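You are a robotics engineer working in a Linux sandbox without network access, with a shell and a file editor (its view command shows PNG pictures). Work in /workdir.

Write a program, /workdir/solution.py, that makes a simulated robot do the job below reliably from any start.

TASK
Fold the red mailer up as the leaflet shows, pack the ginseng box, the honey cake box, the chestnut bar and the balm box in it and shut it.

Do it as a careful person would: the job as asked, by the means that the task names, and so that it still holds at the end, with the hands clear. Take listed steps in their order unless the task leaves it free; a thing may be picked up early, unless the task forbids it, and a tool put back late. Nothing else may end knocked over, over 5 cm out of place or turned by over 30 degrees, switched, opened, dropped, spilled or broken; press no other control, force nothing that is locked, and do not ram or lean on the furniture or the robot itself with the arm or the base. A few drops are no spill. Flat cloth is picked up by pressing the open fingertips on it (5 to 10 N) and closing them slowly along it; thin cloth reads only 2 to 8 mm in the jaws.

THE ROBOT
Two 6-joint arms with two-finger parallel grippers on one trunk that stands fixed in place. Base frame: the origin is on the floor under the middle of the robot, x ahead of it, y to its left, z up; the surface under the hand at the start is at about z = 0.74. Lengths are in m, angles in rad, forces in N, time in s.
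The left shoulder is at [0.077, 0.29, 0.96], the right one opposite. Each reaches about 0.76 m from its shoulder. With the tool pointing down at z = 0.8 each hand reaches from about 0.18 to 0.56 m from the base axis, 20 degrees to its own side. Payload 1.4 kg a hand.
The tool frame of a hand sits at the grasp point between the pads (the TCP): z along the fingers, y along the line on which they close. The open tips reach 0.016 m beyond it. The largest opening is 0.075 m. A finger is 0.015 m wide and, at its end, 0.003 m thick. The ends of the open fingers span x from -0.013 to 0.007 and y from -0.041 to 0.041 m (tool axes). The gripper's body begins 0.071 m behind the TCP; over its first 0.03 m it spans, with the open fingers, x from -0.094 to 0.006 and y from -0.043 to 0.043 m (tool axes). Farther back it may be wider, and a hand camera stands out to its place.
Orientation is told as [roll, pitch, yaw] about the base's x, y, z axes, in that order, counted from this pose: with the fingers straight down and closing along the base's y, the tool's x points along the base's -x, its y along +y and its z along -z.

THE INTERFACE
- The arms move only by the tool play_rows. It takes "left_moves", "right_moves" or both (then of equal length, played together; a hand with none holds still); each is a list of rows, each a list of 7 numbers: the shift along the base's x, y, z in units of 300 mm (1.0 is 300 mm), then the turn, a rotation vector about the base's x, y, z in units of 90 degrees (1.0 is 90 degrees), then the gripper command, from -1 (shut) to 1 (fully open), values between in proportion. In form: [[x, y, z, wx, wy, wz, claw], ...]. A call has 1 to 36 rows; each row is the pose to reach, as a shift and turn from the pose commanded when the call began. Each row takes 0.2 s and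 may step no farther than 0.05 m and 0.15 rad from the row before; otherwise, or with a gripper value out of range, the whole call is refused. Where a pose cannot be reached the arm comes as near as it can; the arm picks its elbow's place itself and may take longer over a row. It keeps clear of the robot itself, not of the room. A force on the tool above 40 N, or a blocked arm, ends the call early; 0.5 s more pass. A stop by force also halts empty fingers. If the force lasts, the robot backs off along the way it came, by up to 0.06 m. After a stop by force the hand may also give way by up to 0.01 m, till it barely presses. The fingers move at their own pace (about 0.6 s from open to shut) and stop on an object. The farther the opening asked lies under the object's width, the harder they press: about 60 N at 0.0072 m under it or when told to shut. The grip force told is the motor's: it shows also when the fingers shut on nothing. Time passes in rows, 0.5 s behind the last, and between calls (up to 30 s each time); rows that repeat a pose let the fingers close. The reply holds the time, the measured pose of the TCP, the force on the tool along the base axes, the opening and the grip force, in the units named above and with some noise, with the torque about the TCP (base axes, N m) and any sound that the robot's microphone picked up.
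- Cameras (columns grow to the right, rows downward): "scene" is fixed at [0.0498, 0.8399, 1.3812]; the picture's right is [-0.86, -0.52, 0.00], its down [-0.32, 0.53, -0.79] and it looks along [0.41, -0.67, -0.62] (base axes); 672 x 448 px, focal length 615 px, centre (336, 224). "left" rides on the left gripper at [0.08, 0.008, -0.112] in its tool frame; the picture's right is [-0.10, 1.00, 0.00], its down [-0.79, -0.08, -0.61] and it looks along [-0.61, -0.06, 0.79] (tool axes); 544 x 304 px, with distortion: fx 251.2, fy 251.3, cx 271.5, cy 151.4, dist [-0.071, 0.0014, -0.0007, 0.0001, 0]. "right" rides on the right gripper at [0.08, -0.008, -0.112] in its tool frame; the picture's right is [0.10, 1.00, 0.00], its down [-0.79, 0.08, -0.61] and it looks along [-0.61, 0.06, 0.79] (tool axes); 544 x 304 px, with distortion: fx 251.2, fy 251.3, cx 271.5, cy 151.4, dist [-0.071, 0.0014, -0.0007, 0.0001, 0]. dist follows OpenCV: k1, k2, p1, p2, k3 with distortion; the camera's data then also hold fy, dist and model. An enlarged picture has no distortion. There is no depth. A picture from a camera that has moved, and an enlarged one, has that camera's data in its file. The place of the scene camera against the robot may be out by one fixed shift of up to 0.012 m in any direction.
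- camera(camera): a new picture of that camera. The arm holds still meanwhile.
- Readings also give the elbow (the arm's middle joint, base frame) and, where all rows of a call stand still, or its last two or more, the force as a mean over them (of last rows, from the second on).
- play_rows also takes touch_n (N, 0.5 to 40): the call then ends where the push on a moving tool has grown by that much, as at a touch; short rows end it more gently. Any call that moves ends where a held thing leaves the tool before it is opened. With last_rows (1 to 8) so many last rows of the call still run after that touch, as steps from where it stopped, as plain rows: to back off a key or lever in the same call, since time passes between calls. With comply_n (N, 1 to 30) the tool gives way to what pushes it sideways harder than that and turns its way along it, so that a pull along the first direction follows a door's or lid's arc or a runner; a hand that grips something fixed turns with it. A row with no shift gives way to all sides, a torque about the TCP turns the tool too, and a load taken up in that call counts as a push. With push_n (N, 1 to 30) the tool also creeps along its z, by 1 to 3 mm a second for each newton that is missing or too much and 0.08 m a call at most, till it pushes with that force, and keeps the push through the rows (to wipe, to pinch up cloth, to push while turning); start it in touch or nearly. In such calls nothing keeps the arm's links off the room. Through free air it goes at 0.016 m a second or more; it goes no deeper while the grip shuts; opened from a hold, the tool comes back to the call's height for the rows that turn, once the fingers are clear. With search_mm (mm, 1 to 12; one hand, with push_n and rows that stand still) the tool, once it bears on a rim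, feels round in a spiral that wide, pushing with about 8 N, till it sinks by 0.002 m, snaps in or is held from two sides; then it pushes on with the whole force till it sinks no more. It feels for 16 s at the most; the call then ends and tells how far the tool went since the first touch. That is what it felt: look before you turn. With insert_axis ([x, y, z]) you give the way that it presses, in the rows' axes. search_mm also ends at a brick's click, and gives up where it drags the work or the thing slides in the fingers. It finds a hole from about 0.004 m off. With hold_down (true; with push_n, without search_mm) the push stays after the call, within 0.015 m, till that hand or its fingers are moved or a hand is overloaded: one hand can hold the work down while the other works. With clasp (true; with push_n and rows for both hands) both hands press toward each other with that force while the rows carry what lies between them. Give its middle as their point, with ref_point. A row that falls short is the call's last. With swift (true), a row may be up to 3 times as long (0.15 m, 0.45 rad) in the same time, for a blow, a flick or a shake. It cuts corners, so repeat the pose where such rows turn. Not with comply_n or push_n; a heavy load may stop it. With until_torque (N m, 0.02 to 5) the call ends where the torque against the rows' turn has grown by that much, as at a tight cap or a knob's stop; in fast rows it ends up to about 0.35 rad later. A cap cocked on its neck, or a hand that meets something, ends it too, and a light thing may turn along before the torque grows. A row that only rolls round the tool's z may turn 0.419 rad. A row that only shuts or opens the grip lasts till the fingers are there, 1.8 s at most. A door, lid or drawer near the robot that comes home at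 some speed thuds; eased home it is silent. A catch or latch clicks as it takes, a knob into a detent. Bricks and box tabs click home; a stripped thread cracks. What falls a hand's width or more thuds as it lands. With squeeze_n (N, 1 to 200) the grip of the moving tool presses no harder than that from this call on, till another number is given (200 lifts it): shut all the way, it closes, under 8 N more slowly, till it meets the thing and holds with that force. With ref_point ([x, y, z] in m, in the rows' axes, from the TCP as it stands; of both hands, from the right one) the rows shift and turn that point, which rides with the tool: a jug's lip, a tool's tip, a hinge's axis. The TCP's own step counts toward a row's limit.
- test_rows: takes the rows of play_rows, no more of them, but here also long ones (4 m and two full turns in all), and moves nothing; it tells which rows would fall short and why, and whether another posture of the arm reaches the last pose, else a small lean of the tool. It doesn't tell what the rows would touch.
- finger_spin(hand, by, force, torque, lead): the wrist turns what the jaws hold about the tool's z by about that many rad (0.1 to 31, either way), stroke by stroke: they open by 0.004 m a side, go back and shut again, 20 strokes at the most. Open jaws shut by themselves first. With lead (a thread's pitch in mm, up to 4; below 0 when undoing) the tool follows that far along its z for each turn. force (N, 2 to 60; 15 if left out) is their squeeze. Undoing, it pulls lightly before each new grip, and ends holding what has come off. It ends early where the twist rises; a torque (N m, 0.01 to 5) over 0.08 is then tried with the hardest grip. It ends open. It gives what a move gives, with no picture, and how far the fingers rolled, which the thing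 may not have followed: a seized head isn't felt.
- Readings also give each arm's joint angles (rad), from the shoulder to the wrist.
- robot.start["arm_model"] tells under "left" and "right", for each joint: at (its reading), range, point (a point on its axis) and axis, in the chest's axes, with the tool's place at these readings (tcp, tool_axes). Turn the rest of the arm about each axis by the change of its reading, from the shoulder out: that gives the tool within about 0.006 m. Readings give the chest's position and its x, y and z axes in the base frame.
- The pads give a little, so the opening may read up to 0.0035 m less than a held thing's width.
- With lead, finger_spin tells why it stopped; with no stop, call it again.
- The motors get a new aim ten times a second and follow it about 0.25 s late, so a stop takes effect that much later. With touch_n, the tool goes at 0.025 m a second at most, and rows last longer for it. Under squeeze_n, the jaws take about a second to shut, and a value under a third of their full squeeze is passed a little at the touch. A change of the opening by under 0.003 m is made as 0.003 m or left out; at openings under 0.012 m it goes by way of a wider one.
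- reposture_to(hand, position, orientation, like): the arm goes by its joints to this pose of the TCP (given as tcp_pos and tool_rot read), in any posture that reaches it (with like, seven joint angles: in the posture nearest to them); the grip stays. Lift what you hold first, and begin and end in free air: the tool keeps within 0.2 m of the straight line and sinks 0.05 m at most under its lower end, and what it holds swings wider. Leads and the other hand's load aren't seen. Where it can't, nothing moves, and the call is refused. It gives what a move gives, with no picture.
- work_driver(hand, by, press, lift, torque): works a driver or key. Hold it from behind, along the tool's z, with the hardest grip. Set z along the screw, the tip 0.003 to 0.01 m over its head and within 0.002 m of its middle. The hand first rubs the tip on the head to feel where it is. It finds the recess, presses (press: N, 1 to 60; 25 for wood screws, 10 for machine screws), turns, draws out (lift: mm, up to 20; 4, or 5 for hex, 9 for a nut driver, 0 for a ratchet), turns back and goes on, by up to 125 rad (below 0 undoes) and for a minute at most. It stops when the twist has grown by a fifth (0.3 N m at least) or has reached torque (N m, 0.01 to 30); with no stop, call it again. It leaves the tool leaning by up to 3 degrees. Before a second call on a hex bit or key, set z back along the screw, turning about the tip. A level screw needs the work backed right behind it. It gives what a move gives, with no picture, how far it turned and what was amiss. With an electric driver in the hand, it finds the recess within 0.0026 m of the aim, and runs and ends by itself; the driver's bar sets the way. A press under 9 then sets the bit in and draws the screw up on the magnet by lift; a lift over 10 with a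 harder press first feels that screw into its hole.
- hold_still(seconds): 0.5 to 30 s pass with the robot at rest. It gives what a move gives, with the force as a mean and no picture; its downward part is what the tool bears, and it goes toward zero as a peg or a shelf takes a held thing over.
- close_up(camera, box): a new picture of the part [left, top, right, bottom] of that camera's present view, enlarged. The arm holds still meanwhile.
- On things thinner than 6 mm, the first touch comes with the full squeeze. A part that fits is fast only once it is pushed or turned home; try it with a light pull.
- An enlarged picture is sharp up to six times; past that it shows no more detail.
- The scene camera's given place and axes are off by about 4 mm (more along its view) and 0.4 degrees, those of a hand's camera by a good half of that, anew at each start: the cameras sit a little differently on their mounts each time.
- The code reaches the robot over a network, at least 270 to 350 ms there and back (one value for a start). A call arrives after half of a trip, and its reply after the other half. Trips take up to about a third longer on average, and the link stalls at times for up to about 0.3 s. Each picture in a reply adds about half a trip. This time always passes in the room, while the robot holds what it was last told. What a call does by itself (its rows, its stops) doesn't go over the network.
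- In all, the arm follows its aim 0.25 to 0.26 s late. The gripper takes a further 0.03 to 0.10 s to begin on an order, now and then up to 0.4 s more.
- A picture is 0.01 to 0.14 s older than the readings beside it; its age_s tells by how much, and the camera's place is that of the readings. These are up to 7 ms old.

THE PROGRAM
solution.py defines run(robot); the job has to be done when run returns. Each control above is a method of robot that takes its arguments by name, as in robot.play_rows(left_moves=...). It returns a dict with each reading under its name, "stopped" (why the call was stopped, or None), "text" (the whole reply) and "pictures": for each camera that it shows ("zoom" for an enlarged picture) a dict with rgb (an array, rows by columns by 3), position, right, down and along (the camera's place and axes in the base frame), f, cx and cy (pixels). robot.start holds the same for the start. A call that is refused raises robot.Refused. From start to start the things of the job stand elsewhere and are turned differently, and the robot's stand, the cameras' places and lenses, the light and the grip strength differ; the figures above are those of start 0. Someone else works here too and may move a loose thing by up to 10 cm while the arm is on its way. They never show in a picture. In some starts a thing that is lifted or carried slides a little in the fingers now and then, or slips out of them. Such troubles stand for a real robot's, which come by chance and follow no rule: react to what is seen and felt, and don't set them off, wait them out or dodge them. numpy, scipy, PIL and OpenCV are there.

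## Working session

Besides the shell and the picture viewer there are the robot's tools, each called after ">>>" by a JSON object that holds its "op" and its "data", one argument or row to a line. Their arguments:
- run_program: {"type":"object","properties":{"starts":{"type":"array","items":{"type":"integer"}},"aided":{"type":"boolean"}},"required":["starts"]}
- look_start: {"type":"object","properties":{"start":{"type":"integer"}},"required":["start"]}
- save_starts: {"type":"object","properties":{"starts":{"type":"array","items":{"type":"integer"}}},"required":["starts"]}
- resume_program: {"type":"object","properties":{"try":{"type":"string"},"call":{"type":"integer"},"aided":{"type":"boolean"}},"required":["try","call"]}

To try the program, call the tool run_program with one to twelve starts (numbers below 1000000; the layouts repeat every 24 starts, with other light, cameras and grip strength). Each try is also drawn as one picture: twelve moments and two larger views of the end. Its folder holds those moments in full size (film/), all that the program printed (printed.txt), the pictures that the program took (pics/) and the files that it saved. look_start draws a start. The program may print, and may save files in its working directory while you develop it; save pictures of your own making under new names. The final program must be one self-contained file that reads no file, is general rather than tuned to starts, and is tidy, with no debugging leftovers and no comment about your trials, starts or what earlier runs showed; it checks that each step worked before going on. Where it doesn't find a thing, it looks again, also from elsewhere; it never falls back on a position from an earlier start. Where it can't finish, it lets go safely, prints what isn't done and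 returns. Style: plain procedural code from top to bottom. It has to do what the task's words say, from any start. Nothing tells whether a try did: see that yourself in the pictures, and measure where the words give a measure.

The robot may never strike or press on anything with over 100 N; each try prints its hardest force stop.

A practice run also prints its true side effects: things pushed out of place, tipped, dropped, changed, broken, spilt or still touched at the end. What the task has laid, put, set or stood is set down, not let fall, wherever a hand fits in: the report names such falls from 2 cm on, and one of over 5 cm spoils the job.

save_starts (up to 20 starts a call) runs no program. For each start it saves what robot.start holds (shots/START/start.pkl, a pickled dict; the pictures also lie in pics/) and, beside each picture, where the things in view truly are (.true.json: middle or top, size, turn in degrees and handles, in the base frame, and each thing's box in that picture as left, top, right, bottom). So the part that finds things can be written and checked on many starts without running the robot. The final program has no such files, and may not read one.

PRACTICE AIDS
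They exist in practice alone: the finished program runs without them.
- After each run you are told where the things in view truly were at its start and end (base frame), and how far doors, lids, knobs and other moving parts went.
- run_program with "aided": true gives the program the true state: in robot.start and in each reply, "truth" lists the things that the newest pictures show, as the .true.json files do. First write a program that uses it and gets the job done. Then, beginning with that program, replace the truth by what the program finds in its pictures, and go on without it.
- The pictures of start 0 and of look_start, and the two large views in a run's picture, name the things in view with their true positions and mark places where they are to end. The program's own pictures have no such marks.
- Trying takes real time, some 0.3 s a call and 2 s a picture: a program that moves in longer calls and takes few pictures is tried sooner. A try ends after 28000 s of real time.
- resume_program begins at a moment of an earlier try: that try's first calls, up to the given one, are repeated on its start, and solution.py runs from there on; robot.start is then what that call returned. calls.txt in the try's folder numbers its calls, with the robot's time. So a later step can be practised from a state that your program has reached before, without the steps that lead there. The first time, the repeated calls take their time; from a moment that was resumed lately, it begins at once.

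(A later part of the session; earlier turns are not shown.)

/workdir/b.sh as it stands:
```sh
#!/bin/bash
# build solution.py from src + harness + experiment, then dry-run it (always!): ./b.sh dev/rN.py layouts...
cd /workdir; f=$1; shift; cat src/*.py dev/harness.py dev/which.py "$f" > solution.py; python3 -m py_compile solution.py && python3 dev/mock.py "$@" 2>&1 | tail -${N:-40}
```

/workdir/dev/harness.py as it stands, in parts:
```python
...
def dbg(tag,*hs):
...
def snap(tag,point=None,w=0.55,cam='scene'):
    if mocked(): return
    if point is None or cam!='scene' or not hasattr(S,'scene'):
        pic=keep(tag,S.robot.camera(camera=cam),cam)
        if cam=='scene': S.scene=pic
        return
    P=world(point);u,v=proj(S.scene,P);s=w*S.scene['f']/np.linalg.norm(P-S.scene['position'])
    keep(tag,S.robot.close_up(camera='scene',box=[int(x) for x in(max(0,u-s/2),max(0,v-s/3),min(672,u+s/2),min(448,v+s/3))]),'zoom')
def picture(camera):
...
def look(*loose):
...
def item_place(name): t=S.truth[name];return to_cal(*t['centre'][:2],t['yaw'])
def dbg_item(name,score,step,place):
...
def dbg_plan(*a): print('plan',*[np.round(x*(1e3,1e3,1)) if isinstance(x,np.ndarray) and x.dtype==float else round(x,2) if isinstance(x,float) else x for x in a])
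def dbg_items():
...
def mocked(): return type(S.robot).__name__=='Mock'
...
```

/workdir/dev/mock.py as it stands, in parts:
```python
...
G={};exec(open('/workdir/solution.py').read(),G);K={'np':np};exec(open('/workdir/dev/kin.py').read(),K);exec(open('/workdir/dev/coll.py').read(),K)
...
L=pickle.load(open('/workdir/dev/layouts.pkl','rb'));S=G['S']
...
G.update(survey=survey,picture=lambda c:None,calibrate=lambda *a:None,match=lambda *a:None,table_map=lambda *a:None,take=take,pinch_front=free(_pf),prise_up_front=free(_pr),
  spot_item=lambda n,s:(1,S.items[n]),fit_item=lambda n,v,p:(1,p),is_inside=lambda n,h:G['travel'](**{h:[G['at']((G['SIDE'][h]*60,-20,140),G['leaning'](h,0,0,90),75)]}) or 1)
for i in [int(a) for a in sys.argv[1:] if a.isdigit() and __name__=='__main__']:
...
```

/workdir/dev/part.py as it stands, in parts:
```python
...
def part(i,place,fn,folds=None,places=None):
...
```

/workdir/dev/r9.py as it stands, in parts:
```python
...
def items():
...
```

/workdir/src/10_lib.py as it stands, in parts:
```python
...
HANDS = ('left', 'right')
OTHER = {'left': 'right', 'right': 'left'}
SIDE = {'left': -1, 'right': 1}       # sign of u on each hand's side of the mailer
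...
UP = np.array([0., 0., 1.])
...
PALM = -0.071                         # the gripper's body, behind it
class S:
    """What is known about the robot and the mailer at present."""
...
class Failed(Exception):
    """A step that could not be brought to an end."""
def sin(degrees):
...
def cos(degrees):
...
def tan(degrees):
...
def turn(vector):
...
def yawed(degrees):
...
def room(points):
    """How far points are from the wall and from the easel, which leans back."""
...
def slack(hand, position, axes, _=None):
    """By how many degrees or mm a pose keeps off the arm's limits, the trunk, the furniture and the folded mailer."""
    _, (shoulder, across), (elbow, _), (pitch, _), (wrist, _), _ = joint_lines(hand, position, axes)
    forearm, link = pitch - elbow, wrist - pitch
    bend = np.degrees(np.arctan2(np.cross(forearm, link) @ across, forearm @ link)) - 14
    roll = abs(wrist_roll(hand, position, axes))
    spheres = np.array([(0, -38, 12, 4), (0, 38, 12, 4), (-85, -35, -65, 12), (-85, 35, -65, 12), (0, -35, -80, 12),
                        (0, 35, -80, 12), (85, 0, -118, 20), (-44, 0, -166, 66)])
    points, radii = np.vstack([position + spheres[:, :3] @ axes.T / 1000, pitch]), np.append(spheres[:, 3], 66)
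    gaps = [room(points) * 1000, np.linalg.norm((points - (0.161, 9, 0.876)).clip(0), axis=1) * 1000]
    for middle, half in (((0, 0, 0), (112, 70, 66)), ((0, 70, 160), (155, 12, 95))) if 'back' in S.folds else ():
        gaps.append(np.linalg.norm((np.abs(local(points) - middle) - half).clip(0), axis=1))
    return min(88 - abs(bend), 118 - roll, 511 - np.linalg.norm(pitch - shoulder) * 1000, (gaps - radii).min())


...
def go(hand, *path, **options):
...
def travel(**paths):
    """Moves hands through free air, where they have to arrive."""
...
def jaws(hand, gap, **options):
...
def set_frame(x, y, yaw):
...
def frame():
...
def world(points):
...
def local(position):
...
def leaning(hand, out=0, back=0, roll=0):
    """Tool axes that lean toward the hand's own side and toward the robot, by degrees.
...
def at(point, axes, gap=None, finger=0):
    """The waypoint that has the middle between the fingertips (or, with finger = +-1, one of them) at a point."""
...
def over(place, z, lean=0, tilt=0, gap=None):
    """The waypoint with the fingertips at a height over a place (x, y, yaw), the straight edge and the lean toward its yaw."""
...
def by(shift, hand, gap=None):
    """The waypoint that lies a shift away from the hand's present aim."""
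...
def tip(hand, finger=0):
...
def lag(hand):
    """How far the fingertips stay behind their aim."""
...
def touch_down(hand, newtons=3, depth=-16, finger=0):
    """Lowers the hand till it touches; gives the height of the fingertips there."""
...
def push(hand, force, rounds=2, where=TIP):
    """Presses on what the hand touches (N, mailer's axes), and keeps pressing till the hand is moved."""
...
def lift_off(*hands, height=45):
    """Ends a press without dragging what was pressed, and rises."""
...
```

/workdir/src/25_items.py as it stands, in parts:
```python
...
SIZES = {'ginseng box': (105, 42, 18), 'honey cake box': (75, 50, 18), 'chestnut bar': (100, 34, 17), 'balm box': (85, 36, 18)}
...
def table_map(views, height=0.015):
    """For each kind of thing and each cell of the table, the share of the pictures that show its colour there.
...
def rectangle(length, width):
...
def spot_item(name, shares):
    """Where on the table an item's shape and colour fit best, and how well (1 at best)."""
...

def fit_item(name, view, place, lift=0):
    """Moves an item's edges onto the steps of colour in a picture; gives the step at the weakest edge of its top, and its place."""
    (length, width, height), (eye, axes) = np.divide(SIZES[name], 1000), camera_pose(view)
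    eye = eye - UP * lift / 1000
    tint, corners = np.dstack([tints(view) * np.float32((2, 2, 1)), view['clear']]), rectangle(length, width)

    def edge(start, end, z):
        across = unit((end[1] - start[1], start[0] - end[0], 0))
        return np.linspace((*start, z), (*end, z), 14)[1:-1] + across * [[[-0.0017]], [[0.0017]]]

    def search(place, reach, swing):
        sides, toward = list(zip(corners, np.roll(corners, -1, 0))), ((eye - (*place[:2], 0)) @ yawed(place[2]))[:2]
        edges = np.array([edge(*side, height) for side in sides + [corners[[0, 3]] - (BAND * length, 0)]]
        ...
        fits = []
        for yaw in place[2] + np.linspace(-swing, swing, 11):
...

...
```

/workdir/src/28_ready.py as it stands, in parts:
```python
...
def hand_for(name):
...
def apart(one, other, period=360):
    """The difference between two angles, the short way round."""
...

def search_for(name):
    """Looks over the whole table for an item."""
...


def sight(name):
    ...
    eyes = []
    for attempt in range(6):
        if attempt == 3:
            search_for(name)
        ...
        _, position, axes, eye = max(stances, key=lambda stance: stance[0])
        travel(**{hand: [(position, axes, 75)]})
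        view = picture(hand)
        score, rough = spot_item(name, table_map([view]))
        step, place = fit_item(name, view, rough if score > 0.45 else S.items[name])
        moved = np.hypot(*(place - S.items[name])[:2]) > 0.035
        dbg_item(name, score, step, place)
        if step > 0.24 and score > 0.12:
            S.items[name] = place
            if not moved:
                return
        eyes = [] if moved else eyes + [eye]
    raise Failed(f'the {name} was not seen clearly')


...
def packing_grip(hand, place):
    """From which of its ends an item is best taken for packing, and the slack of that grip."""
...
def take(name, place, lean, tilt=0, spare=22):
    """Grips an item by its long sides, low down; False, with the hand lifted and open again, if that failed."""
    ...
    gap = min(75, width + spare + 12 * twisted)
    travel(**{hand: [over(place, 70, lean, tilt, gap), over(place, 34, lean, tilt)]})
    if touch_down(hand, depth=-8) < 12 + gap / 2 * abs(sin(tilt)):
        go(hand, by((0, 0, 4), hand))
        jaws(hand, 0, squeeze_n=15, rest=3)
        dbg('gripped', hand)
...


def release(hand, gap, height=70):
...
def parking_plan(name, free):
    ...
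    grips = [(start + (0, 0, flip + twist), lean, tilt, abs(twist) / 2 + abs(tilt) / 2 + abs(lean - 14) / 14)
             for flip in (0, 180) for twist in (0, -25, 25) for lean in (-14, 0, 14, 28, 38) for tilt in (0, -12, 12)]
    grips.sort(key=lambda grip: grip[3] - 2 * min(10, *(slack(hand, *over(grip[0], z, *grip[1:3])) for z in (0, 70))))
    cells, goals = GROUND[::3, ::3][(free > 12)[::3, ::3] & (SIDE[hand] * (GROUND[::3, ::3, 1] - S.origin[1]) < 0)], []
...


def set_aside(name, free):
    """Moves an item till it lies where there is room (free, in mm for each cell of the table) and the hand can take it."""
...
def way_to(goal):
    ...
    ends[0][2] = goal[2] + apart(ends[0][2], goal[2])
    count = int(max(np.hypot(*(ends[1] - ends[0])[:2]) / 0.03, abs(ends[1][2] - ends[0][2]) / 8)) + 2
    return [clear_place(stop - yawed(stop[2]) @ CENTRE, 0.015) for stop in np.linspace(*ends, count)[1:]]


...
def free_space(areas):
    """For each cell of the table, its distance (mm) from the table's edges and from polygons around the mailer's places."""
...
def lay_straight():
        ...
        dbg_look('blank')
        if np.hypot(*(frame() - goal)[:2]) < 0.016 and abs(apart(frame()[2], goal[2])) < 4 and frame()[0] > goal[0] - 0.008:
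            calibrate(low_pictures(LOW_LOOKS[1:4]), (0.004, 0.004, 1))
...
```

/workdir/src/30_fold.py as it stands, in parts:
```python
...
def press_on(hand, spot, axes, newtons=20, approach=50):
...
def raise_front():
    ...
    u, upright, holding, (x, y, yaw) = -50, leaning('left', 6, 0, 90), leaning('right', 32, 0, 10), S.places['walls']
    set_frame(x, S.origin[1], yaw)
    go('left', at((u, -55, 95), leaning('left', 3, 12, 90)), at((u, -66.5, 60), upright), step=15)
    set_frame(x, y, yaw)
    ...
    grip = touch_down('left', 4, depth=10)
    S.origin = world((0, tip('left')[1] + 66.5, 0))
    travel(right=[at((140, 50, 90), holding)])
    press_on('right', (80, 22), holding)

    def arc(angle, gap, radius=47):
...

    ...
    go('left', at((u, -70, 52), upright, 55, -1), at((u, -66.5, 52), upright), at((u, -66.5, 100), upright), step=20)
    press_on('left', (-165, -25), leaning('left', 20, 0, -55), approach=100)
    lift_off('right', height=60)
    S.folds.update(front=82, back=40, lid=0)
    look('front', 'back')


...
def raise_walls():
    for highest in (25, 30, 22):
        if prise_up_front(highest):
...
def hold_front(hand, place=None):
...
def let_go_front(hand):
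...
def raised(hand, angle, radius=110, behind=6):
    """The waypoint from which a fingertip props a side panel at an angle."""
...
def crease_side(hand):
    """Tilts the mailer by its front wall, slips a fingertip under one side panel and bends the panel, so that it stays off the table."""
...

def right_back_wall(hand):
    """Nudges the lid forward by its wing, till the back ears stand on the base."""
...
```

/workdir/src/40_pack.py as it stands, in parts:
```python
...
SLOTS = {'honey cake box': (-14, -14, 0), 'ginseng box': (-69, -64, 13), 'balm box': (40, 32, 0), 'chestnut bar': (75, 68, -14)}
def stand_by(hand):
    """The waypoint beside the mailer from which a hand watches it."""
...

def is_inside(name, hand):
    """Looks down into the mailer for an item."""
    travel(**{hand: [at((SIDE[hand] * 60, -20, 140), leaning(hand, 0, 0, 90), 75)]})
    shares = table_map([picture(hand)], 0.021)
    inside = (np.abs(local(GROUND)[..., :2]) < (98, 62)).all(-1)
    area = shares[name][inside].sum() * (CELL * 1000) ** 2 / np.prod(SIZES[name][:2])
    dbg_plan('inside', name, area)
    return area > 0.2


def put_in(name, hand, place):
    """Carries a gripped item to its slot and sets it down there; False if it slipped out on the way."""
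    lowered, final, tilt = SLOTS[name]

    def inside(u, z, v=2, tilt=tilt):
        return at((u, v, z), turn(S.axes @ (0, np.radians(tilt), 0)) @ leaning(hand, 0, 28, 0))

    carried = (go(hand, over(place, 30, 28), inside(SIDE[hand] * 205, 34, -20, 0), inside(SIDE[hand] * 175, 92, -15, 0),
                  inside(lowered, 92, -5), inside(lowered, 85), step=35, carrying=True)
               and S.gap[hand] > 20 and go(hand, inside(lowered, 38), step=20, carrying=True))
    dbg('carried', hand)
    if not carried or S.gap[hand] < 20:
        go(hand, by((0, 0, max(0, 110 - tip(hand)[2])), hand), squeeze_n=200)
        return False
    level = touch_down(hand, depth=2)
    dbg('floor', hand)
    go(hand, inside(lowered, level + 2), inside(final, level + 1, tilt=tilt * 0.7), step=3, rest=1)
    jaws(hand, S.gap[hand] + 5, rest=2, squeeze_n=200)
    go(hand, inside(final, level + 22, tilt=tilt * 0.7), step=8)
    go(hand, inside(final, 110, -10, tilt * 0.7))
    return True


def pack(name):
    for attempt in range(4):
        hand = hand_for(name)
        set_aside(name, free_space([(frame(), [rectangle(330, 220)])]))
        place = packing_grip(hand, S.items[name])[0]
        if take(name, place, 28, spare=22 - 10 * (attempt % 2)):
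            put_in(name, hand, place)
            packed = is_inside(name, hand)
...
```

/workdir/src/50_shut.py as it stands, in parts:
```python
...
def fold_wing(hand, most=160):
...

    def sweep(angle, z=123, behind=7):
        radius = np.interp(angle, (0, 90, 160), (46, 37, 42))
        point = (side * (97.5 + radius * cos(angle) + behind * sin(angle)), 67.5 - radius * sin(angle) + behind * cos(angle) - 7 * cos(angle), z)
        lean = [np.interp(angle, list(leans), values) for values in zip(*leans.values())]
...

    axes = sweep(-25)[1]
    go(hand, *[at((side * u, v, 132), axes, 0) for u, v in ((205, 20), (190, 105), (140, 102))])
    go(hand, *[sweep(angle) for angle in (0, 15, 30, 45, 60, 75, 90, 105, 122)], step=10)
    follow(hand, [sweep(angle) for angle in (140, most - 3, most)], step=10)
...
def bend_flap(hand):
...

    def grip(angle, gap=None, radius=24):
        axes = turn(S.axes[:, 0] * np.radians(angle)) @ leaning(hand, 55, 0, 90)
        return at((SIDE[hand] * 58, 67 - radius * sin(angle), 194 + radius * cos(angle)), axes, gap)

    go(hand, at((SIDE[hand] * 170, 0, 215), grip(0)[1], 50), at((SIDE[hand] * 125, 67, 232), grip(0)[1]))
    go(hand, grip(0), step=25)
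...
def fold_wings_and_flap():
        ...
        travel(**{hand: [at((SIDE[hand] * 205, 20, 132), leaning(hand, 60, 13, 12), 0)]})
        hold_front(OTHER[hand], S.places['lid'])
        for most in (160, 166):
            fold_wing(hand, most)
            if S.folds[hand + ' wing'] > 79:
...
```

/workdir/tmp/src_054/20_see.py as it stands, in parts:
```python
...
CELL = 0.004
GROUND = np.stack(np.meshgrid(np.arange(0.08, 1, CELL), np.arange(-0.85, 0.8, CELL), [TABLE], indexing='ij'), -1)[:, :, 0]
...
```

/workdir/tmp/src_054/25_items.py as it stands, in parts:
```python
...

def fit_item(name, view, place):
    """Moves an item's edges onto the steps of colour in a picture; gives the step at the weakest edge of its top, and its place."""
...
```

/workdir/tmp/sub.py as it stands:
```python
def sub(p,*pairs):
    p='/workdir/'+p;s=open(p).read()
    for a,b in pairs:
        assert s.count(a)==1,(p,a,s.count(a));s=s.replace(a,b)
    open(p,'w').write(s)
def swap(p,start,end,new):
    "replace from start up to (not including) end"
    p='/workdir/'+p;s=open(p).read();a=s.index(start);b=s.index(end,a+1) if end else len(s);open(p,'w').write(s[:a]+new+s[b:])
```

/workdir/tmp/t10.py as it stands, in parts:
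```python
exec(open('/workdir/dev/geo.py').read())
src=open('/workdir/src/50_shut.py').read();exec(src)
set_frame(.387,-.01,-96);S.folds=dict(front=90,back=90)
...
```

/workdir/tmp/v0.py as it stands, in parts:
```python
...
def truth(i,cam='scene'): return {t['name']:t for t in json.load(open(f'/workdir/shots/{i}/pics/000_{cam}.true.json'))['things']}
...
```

```bash
cd /workdir && python3 - <<'E'
import sys; sys.path.insert(0,'tmp')
from sub import *
sub('src/25_items.py',
('def fit_item(name, view, place, lift=0):','def fit_item(name, view, place):'),
("""    eye = eye - UP * lift / 1000
""",""))
sub('src/10_lib.py',
("""    gaps = [room(points) * 1000, np.linalg.norm((points - (0.161, 9, 0.876)).clip(0), axis=1) * 1000]
""","""    gaps = [room(points) * 1000, np.linalg.norm((points - (0.161, 9, 0.876)).clip(0), axis=1) * 1000,
            np.linalg.norm((points - foot).clip((-9, -9, 0)), axis=1) * 1000 - 55]
"""),
("    _, (shoulder, across), (elbow, _), (pitch, _), (wrist, _), _ = joint_lines","    (foot, _), (shoulder, across), (elbow, _), (pitch, _), (wrist, _), _ = joint_lines"))

# ---- folding
sub('src/30_fold.py',
("""    set_frame(x, S.origin[1], yaw)
    go('left', at((u, -55, 95)""","""    travel(right=[at((215, 110, 135), holding)])
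    set_frame(x, S.origin[1], yaw)
    go('left', at((u, -55, 95)"""),
("""    S.origin = world((0, tip('left')[1] + 66.5, 0))
    travel(right=[at((140, 50, 90), holding)])
    press_on('right', (80, 22), holding)
""","""    S.origin = world((tip('left') - (u, -66.5, 0)) * (1, 1, 0))
    travel(right=[at((140, 50, 90), holding)])
    press_on('right', (77, 18), holding)
"""),
("""    press_on('left', (-165, -25), leaning('left', 20, 0, -55), approach=100)
    lift_off('right', height=60)
    S.folds.update(front=82, back=40, lid=0)
    look('front', 'back')
""","""    aside = leaning('left', 20, 0, -55)
    travel(left=[at((-165, -20, 100), aside, 0)])
    S.folds.update(front=82, back=35, lid=0)
    look('front', 'back')
    press_on('left', (-163, -20), aside, approach=100)
    lift_off('right', height=60)
"""),
("for highest in (25, 30, 22):","for highest in (25, 30, 22, 25, 28):"))
swap('src/30_fold.py','def right_back_wall','',
'''def lid_at(z):
    """The v of the upright lid at a height."""
    return 67 + 63 / tan(S.folds['back']) + (z - 64) / tan(S.folds['back'] + S.folds['lid'])


def right_back_wall(hand):
    """Nudges the lid forward by its wing, till the back ears stand on the base."""
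    side, axes = SIDE[hand], leaning(hand, 50, 12, 0)
    for forward in (67, 63, 58):
        behind = max(lid_at(130) + 30, 115)
        go(hand, *[at((side * u, v, 130), axes, 0) for u, v in ((205, 40), (185, behind), (138, behind))])
        go(hand, at((side * 138, forward, 130), axes), step=12, rest=8)
        go(hand, at((side * 138, 105, 130), axes), step=10)
        go(hand, at((side * 190, 105, 130), axes), at((side * 225, 20, 130), axes))
        look('back')
        if S.folds['back'] > 81:
            return
    raise Failed('the back wall does not stand upright')


def clear_wing(hand):
    """Bends a wing of the lid a little backward, out of the way of the side panel."""
    side, axes = SIDE[hand], leaning(hand, 50, 25, 0)
    go(hand, at((side * 205, 15, 135), axes, 0), at((side * 138, 20, 135), axes))
    go(hand, at((side * 138, 95, 135), axes), step=12, rest=8)
    dbg('wing back', hand)
    go(hand, at((side * 138, 30, 135), axes), at((side * 225, 15, 135), axes), step=30)


def stand_side(hand):
    """Props a side panel upright, past the wing of the lid."""
    for _ in range(3):
        go(hand, raised(hand, 22, 160), raised(hand, 22))
        go(hand, *[raised(hand, angle) for angle in (45, 60, 72, 80)], step=20, rest=1)
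        dbg('raised', *HANDS)
        if abs(lag(hand)[0]) < 9:
            return go(hand, raised(hand, 88))
        go(hand, raised(hand, 60), raised(hand, 30, 120), raised(hand, 25, 160), raised(hand, 50, 170), step=30)
        clear_wing(hand)
    raise Failed(f'the {hand} side panel does not get past the lid')


def roll_side(hand):
    """Rolls the inner half of a propped side panel over the ears, and squeezes it against the outer half."""
    side = SIDE[hand]

    def rolled(angle, out, gap=75, radius=46, behind=6):
        point = (side * (108.3 - radius * sin(angle) + behind * cos(angle)), min(22, angle / 2 - 12), 64.5 + radius * cos(angle) + behind * sin(angle))
        return at(point, leaning(hand, out, min(50, 25 + angle * 0.4), 0), gap, side)

    def astride(inner, gap, z):
        return at((side * (inner + gap / 2), 22, z), leaning(hand, 0, 50, 0), gap)

    go(hand, rolled(3, 24, 0), *[rolled(3, 22, gap) for gap in (15, 30, 45, 60, 75)], step=12)
    go(hand, *[rolled(angle, 22 - angle / 4) for angle in (12, 30, 50, 68, 82)], step=12)
    dbg('rolled', hand)
    go(hand, astride(62, 75, 60), astride(64, 75, 46), step=6, rest=1)
    go(hand, astride(66, 60, 44), astride(68, 46, 40), astride(74, 39, 32), astride(80, 33, 24), step=4, rest=1)
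    dbg('deep', hand)
    for z in (21, 19, 19, 22, 17):
        go(hand, astride(90, 21, z), astride(97, 14, z), rest=1)
        go(hand, astride(105, 0, z), rest=6, squeeze_n=200)
        dbg('shut', hand)
        if S.gap[hand] < 11:
            return
    raise Failed(f'the {hand} inner wall does not go round')


def press_tabs(hand):
    """Bears on a rolled wall with the palm while the jaws move its tabs to and fro over their slots; True if they clicked."""
    clicks = S.clicks
    jaws(hand, 13, rest=2)
    go(hand, by((0, 0, -22), hand), step=3, touch_n=6)
    for squeeze in (20, 35, 12, 60, 25):
        push(hand, (0, 0, -16), where=PALM)
        dbg('pressed', hand)
        if S.clicks > clicks:
            break
        for newtons in (squeeze, 9, 5):
            jaws(hand, 0, rest=3, squeeze_n=newtons)
        dbg('eased', hand)
        jaws(hand, 12.5, rest=2, squeeze_n=200)
    push(hand, (0, 0, -19), where=PALM)
    dbg('home', *HANDS)
    lift_off(hand, height=8)
    jaws(hand, 34, rest=1)
    go(hand, by((0, -5, 75), hand), step=25)
    return S.clicks > clicks


def fold_sides():
    for hand in reversed(HANDS):
        crease_side(hand)
    for hand, make_way in zip(HANDS, (right_back_wall, clear_wing)):
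        travel(**{hand: [at((SIDE[hand] * 225, 0, 135), leaning(hand, 50, 12, 0), 0)]})
        hold_front(OTHER[hand])
        make_way(hand)
        stand_side(hand)
        roll_side(hand)
        clicked = press_tabs(hand)
        let_go_front(OTHER[hand])
        S.folds.update({hand + ' outer': 90, hand + ' top': 90, hand + ' inner': 90, 'front': 88, 'back': 88})
        look('back', hand + ' outer')
        if not clicked or S.folds[hand + ' outer'] < 78:
            raise Failed(f'the {hand} side wall did not lock')
''')

# ---- items
sub('src/28_ready.py',
("""        travel(**{hand: [(position, axes, 75)]})
        view = picture(hand)
        score, rough = spot_item(name, table_map([view]))
        step, place = fit_item(name, view, rough if score > 0.45 else S.items[name])
        moved = np.hypot(*(place - S.items[name])[:2]) > 0.035
        dbg_item(name, score, step, place)
        if step > 0.24 and score > 0.12:
            S.items[name] = place
            if not moved:
                return
        eyes = [] if moved else eyes + [eye]
""","""        go(hand, (position, axes, 75), rest=1)
        view = picture(hand)
        score, rough = spot_item(name, table_map([view]))
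        moved = score > 0.2 and distance(rough, S.items[name]) > 0.035
        step, place = fit_item(name, view, rough if moved or score > 0.45 else S.items[name])
        dbg_item(name, score, step, place)
        agreed = score > 0.55 and distance(place, rough) < 0.01 and abs(apart(place[2], rough[2], 180)) < 12
        if moved:
            S.items[name], eyes = rough, []
        elif score > 0.12 and step > (0.13 if agreed else 0.24):
            S.items[name] = place
            return
        else:
            eyes.append(eye)
"""),
("    for attempt in range(6):\n        if attempt == 3:","    for attempt in range(7):\n        if attempt == 3:"),
("def search_for(name):",'''def distance(one, other):
    """How far apart two places are."""
    return np.hypot(one[0] - other[0], one[1] - other[1])


def search_for(name):'''),
("""    travel(**{hand: [over(place, 70, lean, tilt, gap), over(place, 34, lean, tilt)]})
    if touch_down(hand, depth=-8) < 12 + gap / 2 * abs(sin(tilt)):
        go(hand, by((0, 0, 4), hand))
""","""    arrived = go(hand, over(place, 70, lean, tilt, gap), over(place, 34, lean, tilt), rest=1)
    if arrived and touch_down(hand, depth=-8) < 12 + gap / 2 * abs(sin(tilt)):
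        go(hand, by((0, 0, 2 if tilt else 4), hand))
"""),
("""             for flip in (0, 180) for twist in (0, -25, 25) for lean in (-14, 0, 14, 28, 38) for tilt in (0, -12, 12)]
""","""             for flip in (0, 180) for twist in (0, -25, 25, -40, 40) for lean in (-14, 0, 14, 28, 38, 46) for tilt in (0, -12, 12)]
"""),
("np.hypot(*(ends[1] - ends[0])[:2]) / 0.03","distance(*ends) / 0.03"),
("if np.hypot(*(frame() - goal)[:2]) < 0.016","if distance(frame(), goal) < 0.016"),
)
swap('src/40_pack.py','def is_inside','',
'''def is_inside(name, hand):
    """Looks down into the mailer for an item."""
    travel(**{hand: [at((SIDE[hand] * 60, -20, 140), leaning(hand, 0, 0, 90), 75)]})
    shares = table_map([picture(hand)], 0.021)
    inside = (np.abs(local(GROUND)[..., :2]) < (98, 62)).all(-1)
    area = shares[name][inside].sum() * (CELL * 1000) ** 2 / np.prod(SIZES[name][:2])
    dbg_plan('inside', name, area, *[shares[other][inside].sum() * 16 / np.prod(SIZES[other][:2]) for other in SLOTS])
    return area > 0.1


def put_in(name, hand, place, highest):
    """Carries a gripped item to its slot and sets it down there, or takes it back if it comes to rest too high."""
    lowered, final, tilt = SLOTS[name]

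    def inside(u, z, v=5, tilt=tilt):
        return at((u, v, z), turn(S.axes @ (0, np.radians(tilt), 0)) @ leaning(hand, 0, 28, 0))

    def carry(*path, step=35):
        return go(hand, *path, step=step, carrying=True) and S.gap[hand] > 25

    way = over(place, 30, 28), inside(SIDE[hand] * 205, 34, -30, 0), inside(SIDE[hand] * 175, 95, -32, 0), inside(lowered, 95, -25)
    if carry(*way, inside(lowered, 85)) and carry(inside(lowered, 40), step=20):
        dbg('carried', hand)
        level = touch_down(hand, depth=2)
        dbg('floor', hand)
        if level < highest:
            go(hand, inside(lowered, level + 2), inside(final, level + 1, tilt=tilt * 0.7), step=3, rest=1)
            jaws(hand, S.gap[hand] + 5, rest=2, squeeze_n=200)
            go(hand, inside(final, level + 22, tilt=tilt * 0.7), step=8)
            go(hand, inside(final, 110, -10, tilt * 0.7))
            return
    if S.gap[hand] > 25 and carry(by((0, 0, max(0, 95 - tip(hand)[2])), hand), *way[:0:-1 if abs(tip(hand)[0]) < 150 else -9], way[0]):
        touch_down(hand, 2.5, depth=-4)
    dbg('lost', hand)
    S.items[name] = np.array([*world(tip(hand))[:2], place[2]])
    release(hand, S.gap[hand] + 8, max(40, 110 - tip(hand)[2]))


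def pack(name):
    for attempt in range(4):
        look('lid', 'left wing', 'right wing')
        set_aside(name, free_space([(frame(), [rectangle(330, 220)])]))
        hand = hand_for(name)
        place = packing_grip(hand, S.items[name])[0]
        if take(name, place, 28, spare=22 - 10 * (attempt % 2)):
            put_in(name, hand, place, 24 + 5 * attempt)
        packed = abs(tip(hand)[0]) < 130 and is_inside(name, hand)
        dbg_items()
        travel(**{hand: [stand_by(hand)]})
        if packed:
            del S.items[name]
            return
    raise Failed(f'the {name} could not be packed')


def pack_all():
    travel(**{hand: [by((0, -20, 45), hand), stand_by(hand)] for hand in HANDS})
    for name in SLOTS:
        pack(name)
''')
E
```

```text
(no output)
```

```bash
cd /workdir && python3 - <<'E'
import sys; sys.path.insert(0,'tmp')
from sub import *
sub('src/40_pack.py',("*way[:0:-1 if abs(tip(hand)[0]) < 150 else -9], way[0]):","*way[2::-1]):"))
sub('src/28_ready.py',
("""        step, place = fit_item(name, view, rough if moved or score > 0.45 else S.items[name])
        dbg_item(name, score, step, place)
        agreed = score > 0.55 and distance(place, rough) < 0.01 and abs(apart(place[2], rough[2], 180)) < 12
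        if moved:
            S.items[name], eyes = rough, []
        elif score > 0.12 and step > (0.13 if agreed else 0.24):
            S.items[name] = place
            return
        else:
            eyes.append(eye)
""","""        step, place = fit_item(name, view, rough if score > 0.45 else S.items[name])
        dbg_item(name, score, step, place)
        agreed = score > 0.55 and distance(place, rough) < 0.01 and abs(apart(place[2], rough[2], 180)) < 12
        if score > 0.12 and step > (0.13 if agreed else 0.24) and distance(place, S.items[name]) < 0.035:
            S.items[name] = place
            return
        S.items[name], eyes = (rough, []) if moved else (S.items[name], eyes + [eye])
"""))
sub('src/50_shut.py',
("""    side = SIDE[hand]
    leans = {-25""","""    side, hinge = SIDE[hand], lid_at(123)
    leans = {-25"""),
("67.5 - radius * sin(angle) + behind * cos(angle) - 7 * cos(angle), z)","hinge - radius * sin(angle), z)"),
("for u, v in ((205, 20), (190, 105), (140, 102))])","for u, v in ((205, 20), (190, hinge + 46), (140, hinge + 44))])"),
("for angle in (0, 15, 30, 45, 60, 75, 90, 105, 122)], step=10)","for angle in (-20, 0, 15, 30, 45, 60, 75, 90, 105, 122)], step=10)"),
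("""    def grip(angle, gap=None, radius=24):""","""    crease = lid_at(194)

    def grip(angle, gap=None, radius=24):"""),
("""crease."""+'"""'+"""

    crease""","""crease."""+'"""'+"""
    crease"""),
("at((SIDE[hand] * 58, 67 - radius * sin(angle)","at((SIDE[hand] * 58, crease - radius * sin(angle)"),
("at((SIDE[hand] * 125, 67, 232), grip(0)[1])","at((SIDE[hand] * 125, crease, 232), grip(0)[1])"),
("""        hold_front(OTHER[hand], S.places['lid'])
""","""        hold_front(OTHER[hand], S.places['lid'])
        look('lid', hand + ' wing')
"""))
E
grep -n "dbg_plan\|def dbg" dev/harness.py; sed -i "s/is_inside=lambda n,h:/is_inside=lambda n,h:/" dev/mock.py; ./b.sh dev/full.py 9 21 18 6
```

```text
25:def dbg(tag,*hs):
57:def dbg_look(tag,*loose):
62:def dbg_item(name,score,step,place):
65:def dbg_plan(*a): print('plan',*[np.round(x*(1e3,1e3,1)) if isinstance(x,np.ndarray) and x.dtype==float else round(x,2) if isinstance(x,float) else x for x in a])
66:def dbg_items():
layout 9
  survey: lJ=5(j6) rJ=5(j6)
  wing back: slab=11(l5)
  == fold_sides t585: slab=14(r5)
  gripped: slab=-6(r5)
  time 880 cpu 23 [ 415.  -25. -102.] [ 378.  -20. -100.]
layout 21
  survey: lJ=5(j6) rJ=5(j6)
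  wing back: slab=11(l5)
  == fold_sides t586: slab=14(r5)
  gripped: slab=-6(r5)
  time 902 cpu 33 [ 420. -105. -102.] [ 378.  -30. -100.]
layout 18
  survey: lJ=5(j6) rJ=5(j6)
  10: slab=6(l2)
  under: rreach=13
  wing back: slab=11(l5)
  == fold_sides t600: slab=14(r5)
  gripped: slab=-6(r5)
  time 893 cpu 35 [ 400.  -85. -102.] [ 378.  -55. -100.]
layout 6
  survey: lJ=5(j6) rJ=5(j6)
  10: slab=13(l2)
  under: rreach=14
  held: lreach=10
  (10, 54, 99): lreach=11
  time 856 cpu 31 [ 412.  -20. -102.] [ 394.  -20. -100.]
```

```bash
cd /workdir && cat > tmp/p1.py <<'E'
exec(open('/workdir/dev/part.py').read())
for i in range(24):
    lay=L[i];S.table,S.easel=lay['table'],lay['easel'];G['choose_places']();P=dict(S.places)
    if lay['easel'][0]>.58 and lay['table'][0]<.31: continue
    def f():
        G['travel'](left=[G['at']((-225,0,135),G['leaning']('left',50,12,0),0)]);S.robot.w={}
        try: G['right_back_wall']('left')
        except G['Failed']: pass
    part(i,P['sides'],f,dict(front=88,back=70,lid=0))
E
python3 tmp/p1.py
```

```text
0 [376. -10. -88.] lJ=38(j5) lreach=71 room=6(lhand) slab=128(l5) rJ=17(j4) rreach=123 arms=328(64)
2 [376. -10. -88.] lJ=38(j5) lreach=71 room=30(lhand) slab=128(l5) rJ=17(j4) rreach=123 arms=328(64)
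6 [409. -10. -88.] lJ=33(j4) lreach=39 room=138(lhand) slab=157(l5) rJ=17(j4) rreach=123 arms=331(64)
8 [376. -10. -88.] lJ=38(j5) lreach=71 room=33(lhand) slab=128(l5) rJ=17(j4) rreach=123 arms=328(64)
10 [376. -10. -88.] lJ=38(j5) lreach=71 room=33(lhand) slab=128(l5) rJ=17(j4) rreach=123 arms=328(64)
11 [376. -10. -88.] lJ=38(j5) lreach=71 room=23(lhand) slab=128(l5) rJ=17(j4) rreach=123 arms=328(64)
12 [376. -10. -88.] lJ=38(j5) lreach=71 room=33(lhand) slab=128(l5) rJ=17(j4) rreach=123 arms=328(64)
18 [376. -10. -88.] lJ=38(j5) lreach=71 room=30(lhand) slab=128(l5) rJ=17(j4) rreach=123 arms=328(64)
19 [376. -10. -88.] lJ=38(j5) lreach=71 room=40(lhand) slab=128(l5) rJ=17(j4) rreach=123 arms=328(64)
20 [376. -10. -88.] lJ=38(j5) lreach=71 room=34(lhand) slab=128(l5) rJ=17(j4) rreach=123 arms=328(64)
22 [376. -10. -88.] lJ=38(j5) lreach=71 room=33(lhand) slab=128(l5) rJ=17(j4) rreach=123 arms=328(64)
23 [376. -10. -88.] lJ=38(j5) lreach=71 room=26(lhand) slab=128(l5) rJ=17(j4) rreach=123 arms=328(64)
```

```bash
cd /workdir && python3 - <<'E'
import sys; sys.path.insert(0,'tmp')
from sub import *
sub('src/30_fold.py',
("""    side, axes = SIDE[hand], leaning(hand, 50, 12, 0)
    for forward in (67, 63, 58):
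        behind = max(lid_at(130) + 30, 115)""","""    side, axes = SIDE[hand], leaning(hand, 50, 20, 0)
    for forward in (69, 65, 60):
        behind = max(lid_at(130) + 32, 115)"""))
sub('src/40_pack.py',("packed = abs(tip(hand)[0]) < 130 and","packed = (np.abs(tip(hand)[:2]) < (130, 90)).all() and"))
sub('dev/harness.py',("def dbg(tag,*hs):\n","def dbg(tag,*hs):\n    if tag in('gripped','carried','floor') and not mocked():\n        n=min(SIZES,key=lambda n:np.linalg.norm(np.r_[item_place(n)[:2],S.truth[n]['centre'][2]]-world(tip(hs[0]))));tag+=f\" {n[:4]}{np.round((np.r_[item_place(n)[:2],S.truth[n]['centre'][2]]-world(tip(hs[0])))@yawed(item_place(n)[2])*1e3)}t{S.truth[n]['tilt']}\"\n"))
E
python3 tmp/p1.py | head -3 | cut -c1-80; ./b.sh dev/full.py 0 7; python3 tmp/smoke.py 2>&1 | tail -5; rm -f tmp/v[0-9]*_*.pkl tmp/state_*.pkl
```

```text
0 [376. -10. -88.] lJ=38(j5) lreach=71 room=6(lhand) slab=128(l5) rJ=17(j4) rrea
2 [376. -10. -88.] lJ=38(j5) lreach=71 room=30(lhand) slab=128(l5) rJ=17(j4) rre
6 [409. -10. -88.] lJ=33(j4) lreach=39 room=138(lhand) slab=157(l5) rJ=17(j4) rr
layout 0
  survey: lJ=5(j6) rJ=5(j6)
  10: slab=6(l2)
  120: room=4(lhand)
  wing back: slab=11(l5)
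  == fold_sides t632: slab=14(r5)
  gripped: slab=-6(r5)
  held: room=1(lhand)
  time 922 cpu 40 [ 400.  -60. -102.] [ 378.  -20. -100.]
layout 7
  survey: lJ=5(j6) rJ=5(j6)
  wing back: slab=11(l5)
  == fold_sides t585: slab=14(r5)
  gripped: slab=-6(r5)
  time 883 cpu 31 [ 420.  -20. -102.] [ 378.  -20. -100.]
cal 3
look 6
inside 0
search 2
step 0
```

```bash
cd /workdir && python3 - <<'E'
import sys; sys.path.insert(0,'tmp')
from sub import *
sub('src/30_fold.py',("lid_at(130) + 32, 115","lid_at(130) + 28, 115"))
sub('src/50_shut.py',
("for u, v in ((205, 20), (190, hinge + 46), (140, hinge + 44))])","for u, v in ((205, 20), (185, behind), (140, behind))])"),
("    axes = sweep(-25)[1]\n","    axes, behind = sweep(-25)[1], hinge + 34 - min(0, S.folds[hand + ' wing'])\n"),
("def sweep(angle, z=123, behind=7):","def sweep(angle):"),
("radius * cos(angle) + behind * sin(angle)), hinge - radius * sin(angle), z)","radius * cos(angle) + 7 * sin(angle)), hinge - radius * sin(angle), 123)"),
("for angle in (-20, 0, 15,","for angle in (-15, 0, 15,"))
sub('dev/harness.py',("    if mocked(): return\n    q=_look","    if mocked(): S.folds={**{n:0 for n in loose},**S.folds};return\n    q=_look"))
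E
./b.sh dev/full.py 0
```

```text
layout 0
  survey: lJ=5(j6) rJ=5(j6)
  10: slab=6(l2)
  120: room=4(lhand)
  wing back: slab=11(l5)
  == fold_sides t632: slab=14(r5)
  gripped: slab=-6(r5)
  held: room=12(lhand)
  time 921 cpu 34 [ 400.  -60. -102.] [ 378.  -20. -100.]
```

>>> {"op": "run_program", "data": {
  "starts": [0,1,3,5,7,8,10,12,14,15,16,19],
  "aided": true
}}

```text
start 0: the program ran to its end; ended at 314 s after 139 calls; force stops 0; side effects: none; picture: runs/056_start0/film.png
truly, at the start (base frame, m): red mailer middle [0.444, -0.078, 0.741], turned 23.0 degrees; ginseng box middle [0.359, 0.316, 0.749], turned -20.0 degrees; red mailer inside top [0.442, -0.074, 0.743], turned 23.0 degrees; honey cake box middle [0.338, 0.445, 0.749], turned 140.0 degrees; chestnut bar middle [0.307, -0.317, 0.748], turned 8.0 degrees; balm box middle [0.469, -0.316, 0.749], turned 74.0 degrees; red mailer left front ear middle [0.358, -0.22, 0.741], turned to -0.0 degrees (shut 90.0, open 0.0); red mailer left outer wall middle [0.315, -0.133, 0.741], turned to 0.0 degrees (shut 90.0, open 0.0); red mailer left wall top middle [0.283, -0.147, 0.741], turned to 0.0 degrees (shut 90.0, open 0.0); red mailer left inner wall middle [0.251, -0.161, 0.741], turned to 0.0 degrees (shut 90.0, open 0.0); red mailer tuck flap middle [0.331, 0.186, 0.741], turned to -0.0 degrees (shut 90.0, open 0.0); red mailer lid middle [0.367, 0.101, 0.741], turned to 0.0 degrees (shut 90.0, open 0.0); red mailer left lid wing middle [0.256, 0.055, 0.741], turned to 0.0 degrees (shut 90.0, open 0.0); red mailer front wall middle [0.482, -0.168, 0.741], turned to 0.0 degrees (shut 90.0, open 0.0); red mailer left back ear middle [0.282, -0.042, 0.741], turned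 to 0.0 degrees (shut 90.0, open 0.0); red mailer back wall middle [0.405, 0.012, 0.741], turned to -0.0 degrees (shut 90.0, open 0.0)
truly, at the end (base frame, m): red mailer middle [0.403, -0.065, 0.741], turned -96.0 degrees; ginseng box middle [0.359, 0.316, 0.749], turned -20.0 degrees; red mailer inside top [0.407, -0.066, 0.743], turned -96.0 degrees; honey cake box middle [0.338, 0.445, 0.749], turned 140.0 degrees; chestnut bar middle [0.338, -0.368, 0.748], turned 8.0 degrees; balm box middle [0.484, -0.383, 0.749], turned 73.0 degrees; red mailer right inner wall middle [0.381, -0.273, 0.742], turned to 0.0 degrees (shut 90.0, open 0.0); red mailer right wall top middle [0.384, -0.239, 0.742], turned to -0.0 degrees (shut 90.0, open 0.0); red mailer right front ear middle [0.292, -0.189, 0.742], turned to 0.1 degrees (shut 90.0, open 0.0); red mailer right outer wall middle [0.388, -0.205, 0.742], turned to 0.0 degrees (shut 90.0, open 0.0); green lead middle [0.347, -0.575, 0.743]; red mailer right back ear middle [0.485, -0.21, 0.742], turned to 0.2 degrees (shut 90.0, open 0.0); green plug middle [0.453, -0.549, 0.746], turned -90.0 degrees; red mailer left inner wall middle [0.425, 0.143, 0.741], turned to 0.1 degrees (shut 90.0, open 0.0); mailer leaflet middle [0.622, 0.401, 0.873], turned -83.0 degrees; red mailer left wall top middle [0.421, 0.109, 0.742], turned to -0.1 degrees (shut 90.0, open 0.0)
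truly, parts that move: red mailer left front ear turns from 90 (shut) to 0 (open) degrees: -0 at the start, -0 to 0.1 on the way, 0.1 at the end; red mailer left outer wall turns from 90 (shut) to 0 (open) degrees: 0 at the start, 0 to 0.1 on the way, 0 at the end; red mailer left wall top turns from 90 (shut) to 0 (open) degrees: 0 at the start, -0.1 to 0.7 on the way, -0.1 at the end; red mailer left inner wall turns from 90 (shut) to 0 (open) degrees: 0 at the start, 0 to 0.2 on the way, 0.1 at the end; red mailer tuck flap turns from 90 (shut) to 0 (open) degrees: -0 at the start, -0 to 0.2 on the way, 0.2 at the end; red mailer lid turns from 90 (shut) to 0 (open) degrees: 0 at the start, 0 to 0.1 on the way, 0 at the end; red mailer left lid wing turns from 90 (shut) to 0 (open) degrees: 0 at the start, 0 to 0.2 on the way, 0.2 at the end; red mailer front wall turns from 90 (shut) to 0 (open) degrees: 0 at the start, 0 to 0.1 on the way, 0.1 at the end

start 1: the program ran to its end; ended at 1331 s after 628 calls; force stops 8, the hardest at 46 N; side effects: none; picture: runs/056_start1/film.png
truly, at the start (base frame, m): red mailer middle [0.386, -0.005, 0.741], turned -101.0 degrees; ginseng box middle [0.338, 0.414, 0.749], turned 51.0 degrees; red mailer inside top [0.39, -0.005, 0.743], turned -101.0 degrees; honey cake box middle [0.509, 0.345, 0.749], turned -76.0 degrees; chestnut bar middle [0.357, -0.369, 0.748], turned 150.0 degrees; balm box middle [0.644, -0.298, 0.749], turned -138.0 degrees; red mailer left front ear middle [0.318, 0.147, 0.741], turned to -0.0 degrees (shut 90.0, open 0.0); green lead middle [0.397, -0.575, 0.743]; red mailer front wall middle [0.29, 0.015, 0.741], turned to 0.0 degrees (shut 90.0, open 0.0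); red mailer left outer wall middle [0.414, 0.133, 0.741], turned to 0.0 degrees (shut 90.0, open 0.0); red mailer left wall top middle [0.42, 0.167, 0.741], turned to 0.0 degrees (shut 90.0, open 0.0); red plug middle [0.398, -0.641, 0.746], turned -90.0 degrees; red mailer left inner wall middle [0.427, 0.201, 0.741], turned to 0.0 degrees (shut 90.0, open 0.0); red lead middle [0.292, -0.667, 0.743]; green plug middle [0.503, -0.549, 0.746], turned -90.0 degrees; green plug middle [0.503, -0.601, 0.746], turned -90.0 degrees
truly, at the end (base frame, m): red mailer middle [0.276, -0.009, 0.741], turned -111.0 degrees; ginseng box middle [0.313, 0.054, 0.752], turned -20.0 degrees; red mailer inside top [0.28, -0.01, 0.743], turned -111.0 degrees; honey cake box middle [0.308, -0.001, 0.752], turned -22.0 degrees; chestnut bar middle [0.264, -0.083, 0.751], turned 159.0 degrees; balm box middle [0.287, -0.043, 0.752], turned 159.0 degrees; red mailer right lid wing middle [0.26, -0.105, 0.856], turned to 92.3 degrees (shut 90.0, open 0.0); red mailer left lid wing middle [0.345, 0.09, 0.861], turned to 32.3 degrees (shut 90.0, open 0.0); red mailer right wall top middle [0.239, -0.107, 0.805], turned to 89.6 degrees (shut 90.0, open 0.0); red mailer left wall top middle [0.313, 0.09, 0.804], turned to 93.6 degrees (shut 90.0, open 0.0); red mailer right outer wall middle [0.238, -0.11, 0.773], turned to 89.6 degrees (shut 90.0, open 0.0); red mailer right inner wall middle [0.24, -0.103, 0.774], turned to 89.7 degrees (shut 90.0, open 0.0); green lead middle [0.397, -0.575, 0.743]; red mailer left outer wall middle [0.314, 0.093, 0.773], turned to 89.6 degrees (shut 90.0, open 0.0); red mailer right front ear middle [0.205, -0.094, 0.772], turned to 89.6 degrees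 (shut 90.0, open 0.0); red mailer lid middle [0.315, -0.023, 0.864], turned to 24.0 degrees (shut 90.0, open 0.0)
truly, parts that move: red mailer left front ear turns from 90 (shut) to 0 (open) degrees: -0 at the start, -2.1 to 149.8 on the way, 89.6 at the end; red mailer front wall turns from 90 (shut) to 0 (open) degrees: 0 at the start, 0 to 135.4 on the way, 90.3 at the end; red mailer left outer wall turns from 90 (shut) to 0 (open) degrees: 0 at the start, -0.1 to 90.4 on the way, 89.6 at the end; red mailer left wall top turns from 90 (shut) to 0 (open) degrees: 0 at the start, 0 to 98.9 on the way, 93.6 at the end; red mailer left inner wall turns from 90 (shut) to 0 (open) degrees: 0 at the start, 0 to 109.9 on the way, 85.8 at the end; red mailer right wall top turns from 90 (shut) to 0 (open) degrees: 0 at the start, 0 to 99.4 on the way, 89.6 at the end; red mailer right outer wall turns from 90 (shut) to 0 (open) degrees: 0 at the start, 0 to 90.4 on the way, 89.6 at the end; red mailer right inner wall turns from 90 (shut) to 0 (open) degrees: 0 at the start, 0 to 108.2 on the way, 89.7 at the end

start 3: the program ran to its end; ended at 158 s after 84 calls; force stops 0; side effects: none; picture: runs/056_start3/film.png
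truly, at the start (base frame, m): red mailer middle [0.404, 0.015, 0.741], turned -120.0 degrees; ginseng box middle [0.495, 0.322, 0.749], turned -164.0 degrees; red mailer inside top [0.408, 0.013, 0.743], turned -120.0 degrees; honey cake box middle [0.333, 0.414, 0.749], turned 158.0 degrees; chestnut bar middle [0.457, -0.37, 0.748], turned -7.0 degrees; balm box middle [0.566, -0.268, 0.749], turned -164.0 degrees; red mailer right outer wall middle [0.335, -0.107, 0.741], turned to 0.0 degrees (shut 90.0, open 0.0); red mailer left front ear middle [0.387, 0.18, 0.741], turned to -0.0 degrees (shut 90.0, open 0.0); red mailer right wall top middle [0.318, -0.137, 0.741], turned to 0.0 degrees (shut 90.0, open 0.0); red mailer right front ear middle [0.254, -0.054, 0.741], turned to -0.0 degrees (shut 90.0, open 0.0); red mailer right inner wall middle [0.301, -0.167, 0.741], turned to 0.0 degrees (shut 90.0, open 0.0); red mailer right back ear middle [0.422, -0.15, 0.741], turned to 0.0 degrees (shut 90.0, open 0.0); red mailer front wall middle [0.319, 0.063, 0.741], turned to 0.0 degrees (shut 90.0, open 0.0); red mailer left outer wall middle [0.473, 0.137, 0.741], turned to 0.0 degrees (shut 90.0, open 0.0); red mailer left wall top middle [0.49, 0.167, 0.741], turned to 0.0 degrees (shut 90.0, open 0.0); red mailer left inner wall middle [0.507, 0.197, 0.741], turned to 0.0 degrees (shut 90.0, open 0.0)
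truly, at the end (base frame, m): red mailer middle [0.4, -0.007, 0.742], turned -110.0 degrees; ginseng box middle [0.495, 0.322, 0.749], turned -164.0 degrees; red mailer inside top [0.404, -0.008, 0.743], turned -110.0 degrees; honey cake box middle [0.333, 0.414, 0.749], turned 158.0 degrees; chestnut bar middle [0.457, -0.37, 0.748], turned -7.0 degrees; balm box middle [0.592, -0.326, 0.749], turned -164.0 degrees; red mailer right inner wall middle [0.327, -0.203, 0.742], turned to 0.0 degrees (shut 90.0, open 0.0); red mailer right wall top middle [0.339, -0.171, 0.742], turned to 0.0 degrees (shut 90.0, open 0.0); red mailer right outer wall middle [0.351, -0.138, 0.742], turned to 0.0 degrees (shut 90.0, open 0.0); red mailer left front ear middle [0.356, 0.153, 0.742], turned to 0.0 degrees (shut 90.0, open 0.0); red mailer right back ear middle [0.443, -0.167, 0.742], turned to 0.0 degrees (shut 90.0, open 0.0); red mailer left inner wall middle [0.473, 0.189, 0.742], turned to 0.2 degrees (shut 90.0, open 0.0); red mailer right front ear middle [0.262, -0.1, 0.742], turned to 0.0 degrees (shut 90.0, open 0.0); red mailer left wall top middle [0.461, 0.157, 0.742], turned to -0.2 degrees (shut 90.0, open 0.0); red mailer left outer wall middle [0.449, 0.124, 0.742], turned to 0.0 degrees (shut 90.0, open 0.0); green lead middle [0.397, -0.625, 0.743]
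truly, parts that move: red mailer right outer wall turns from 90 (shut) to 0 (open) degrees: 0 at the start, 0 to 0 on the way, 0 at the end; red mailer left front ear turns from 90 (shut) to 0 (open) degrees: -0 at the start, -0 to -0 on the way, 0 at the end; red mailer right wall top turns from 90 (shut) to 0 (open) degrees: 0 at the start, 0 to 0 on the way, 0 at the end; red mailer right front ear turns from 90 (shut) to 0 (open) degrees: -0 at the start, -0 to -0 on the way, 0 at the end; red mailer right inner wall turns from 90 (shut) to 0 (open) degrees: 0 at the start, 0 to 0 on the way, 0 at the end; red mailer right back ear turns from 90 (shut) to 0 (open) degrees: 0 at the start, 0 to 0 on the way, 0 at the end; red mailer front wall turns from 90 (shut) to 0 (open) degrees: 0 at the start, 0 to 0.1 on the way, 0.1 at the end; red mailer left outer wall turns from 90 (shut) to 0 (open) degrees: 0 at the start, 0 to 0 on the way, 0 at the end

start 5: the program ran to its end; ended at 1434 s after 692 calls; force stops 9, the hardest at 46 N; side effects: none; picture: runs/056_start5/film.png
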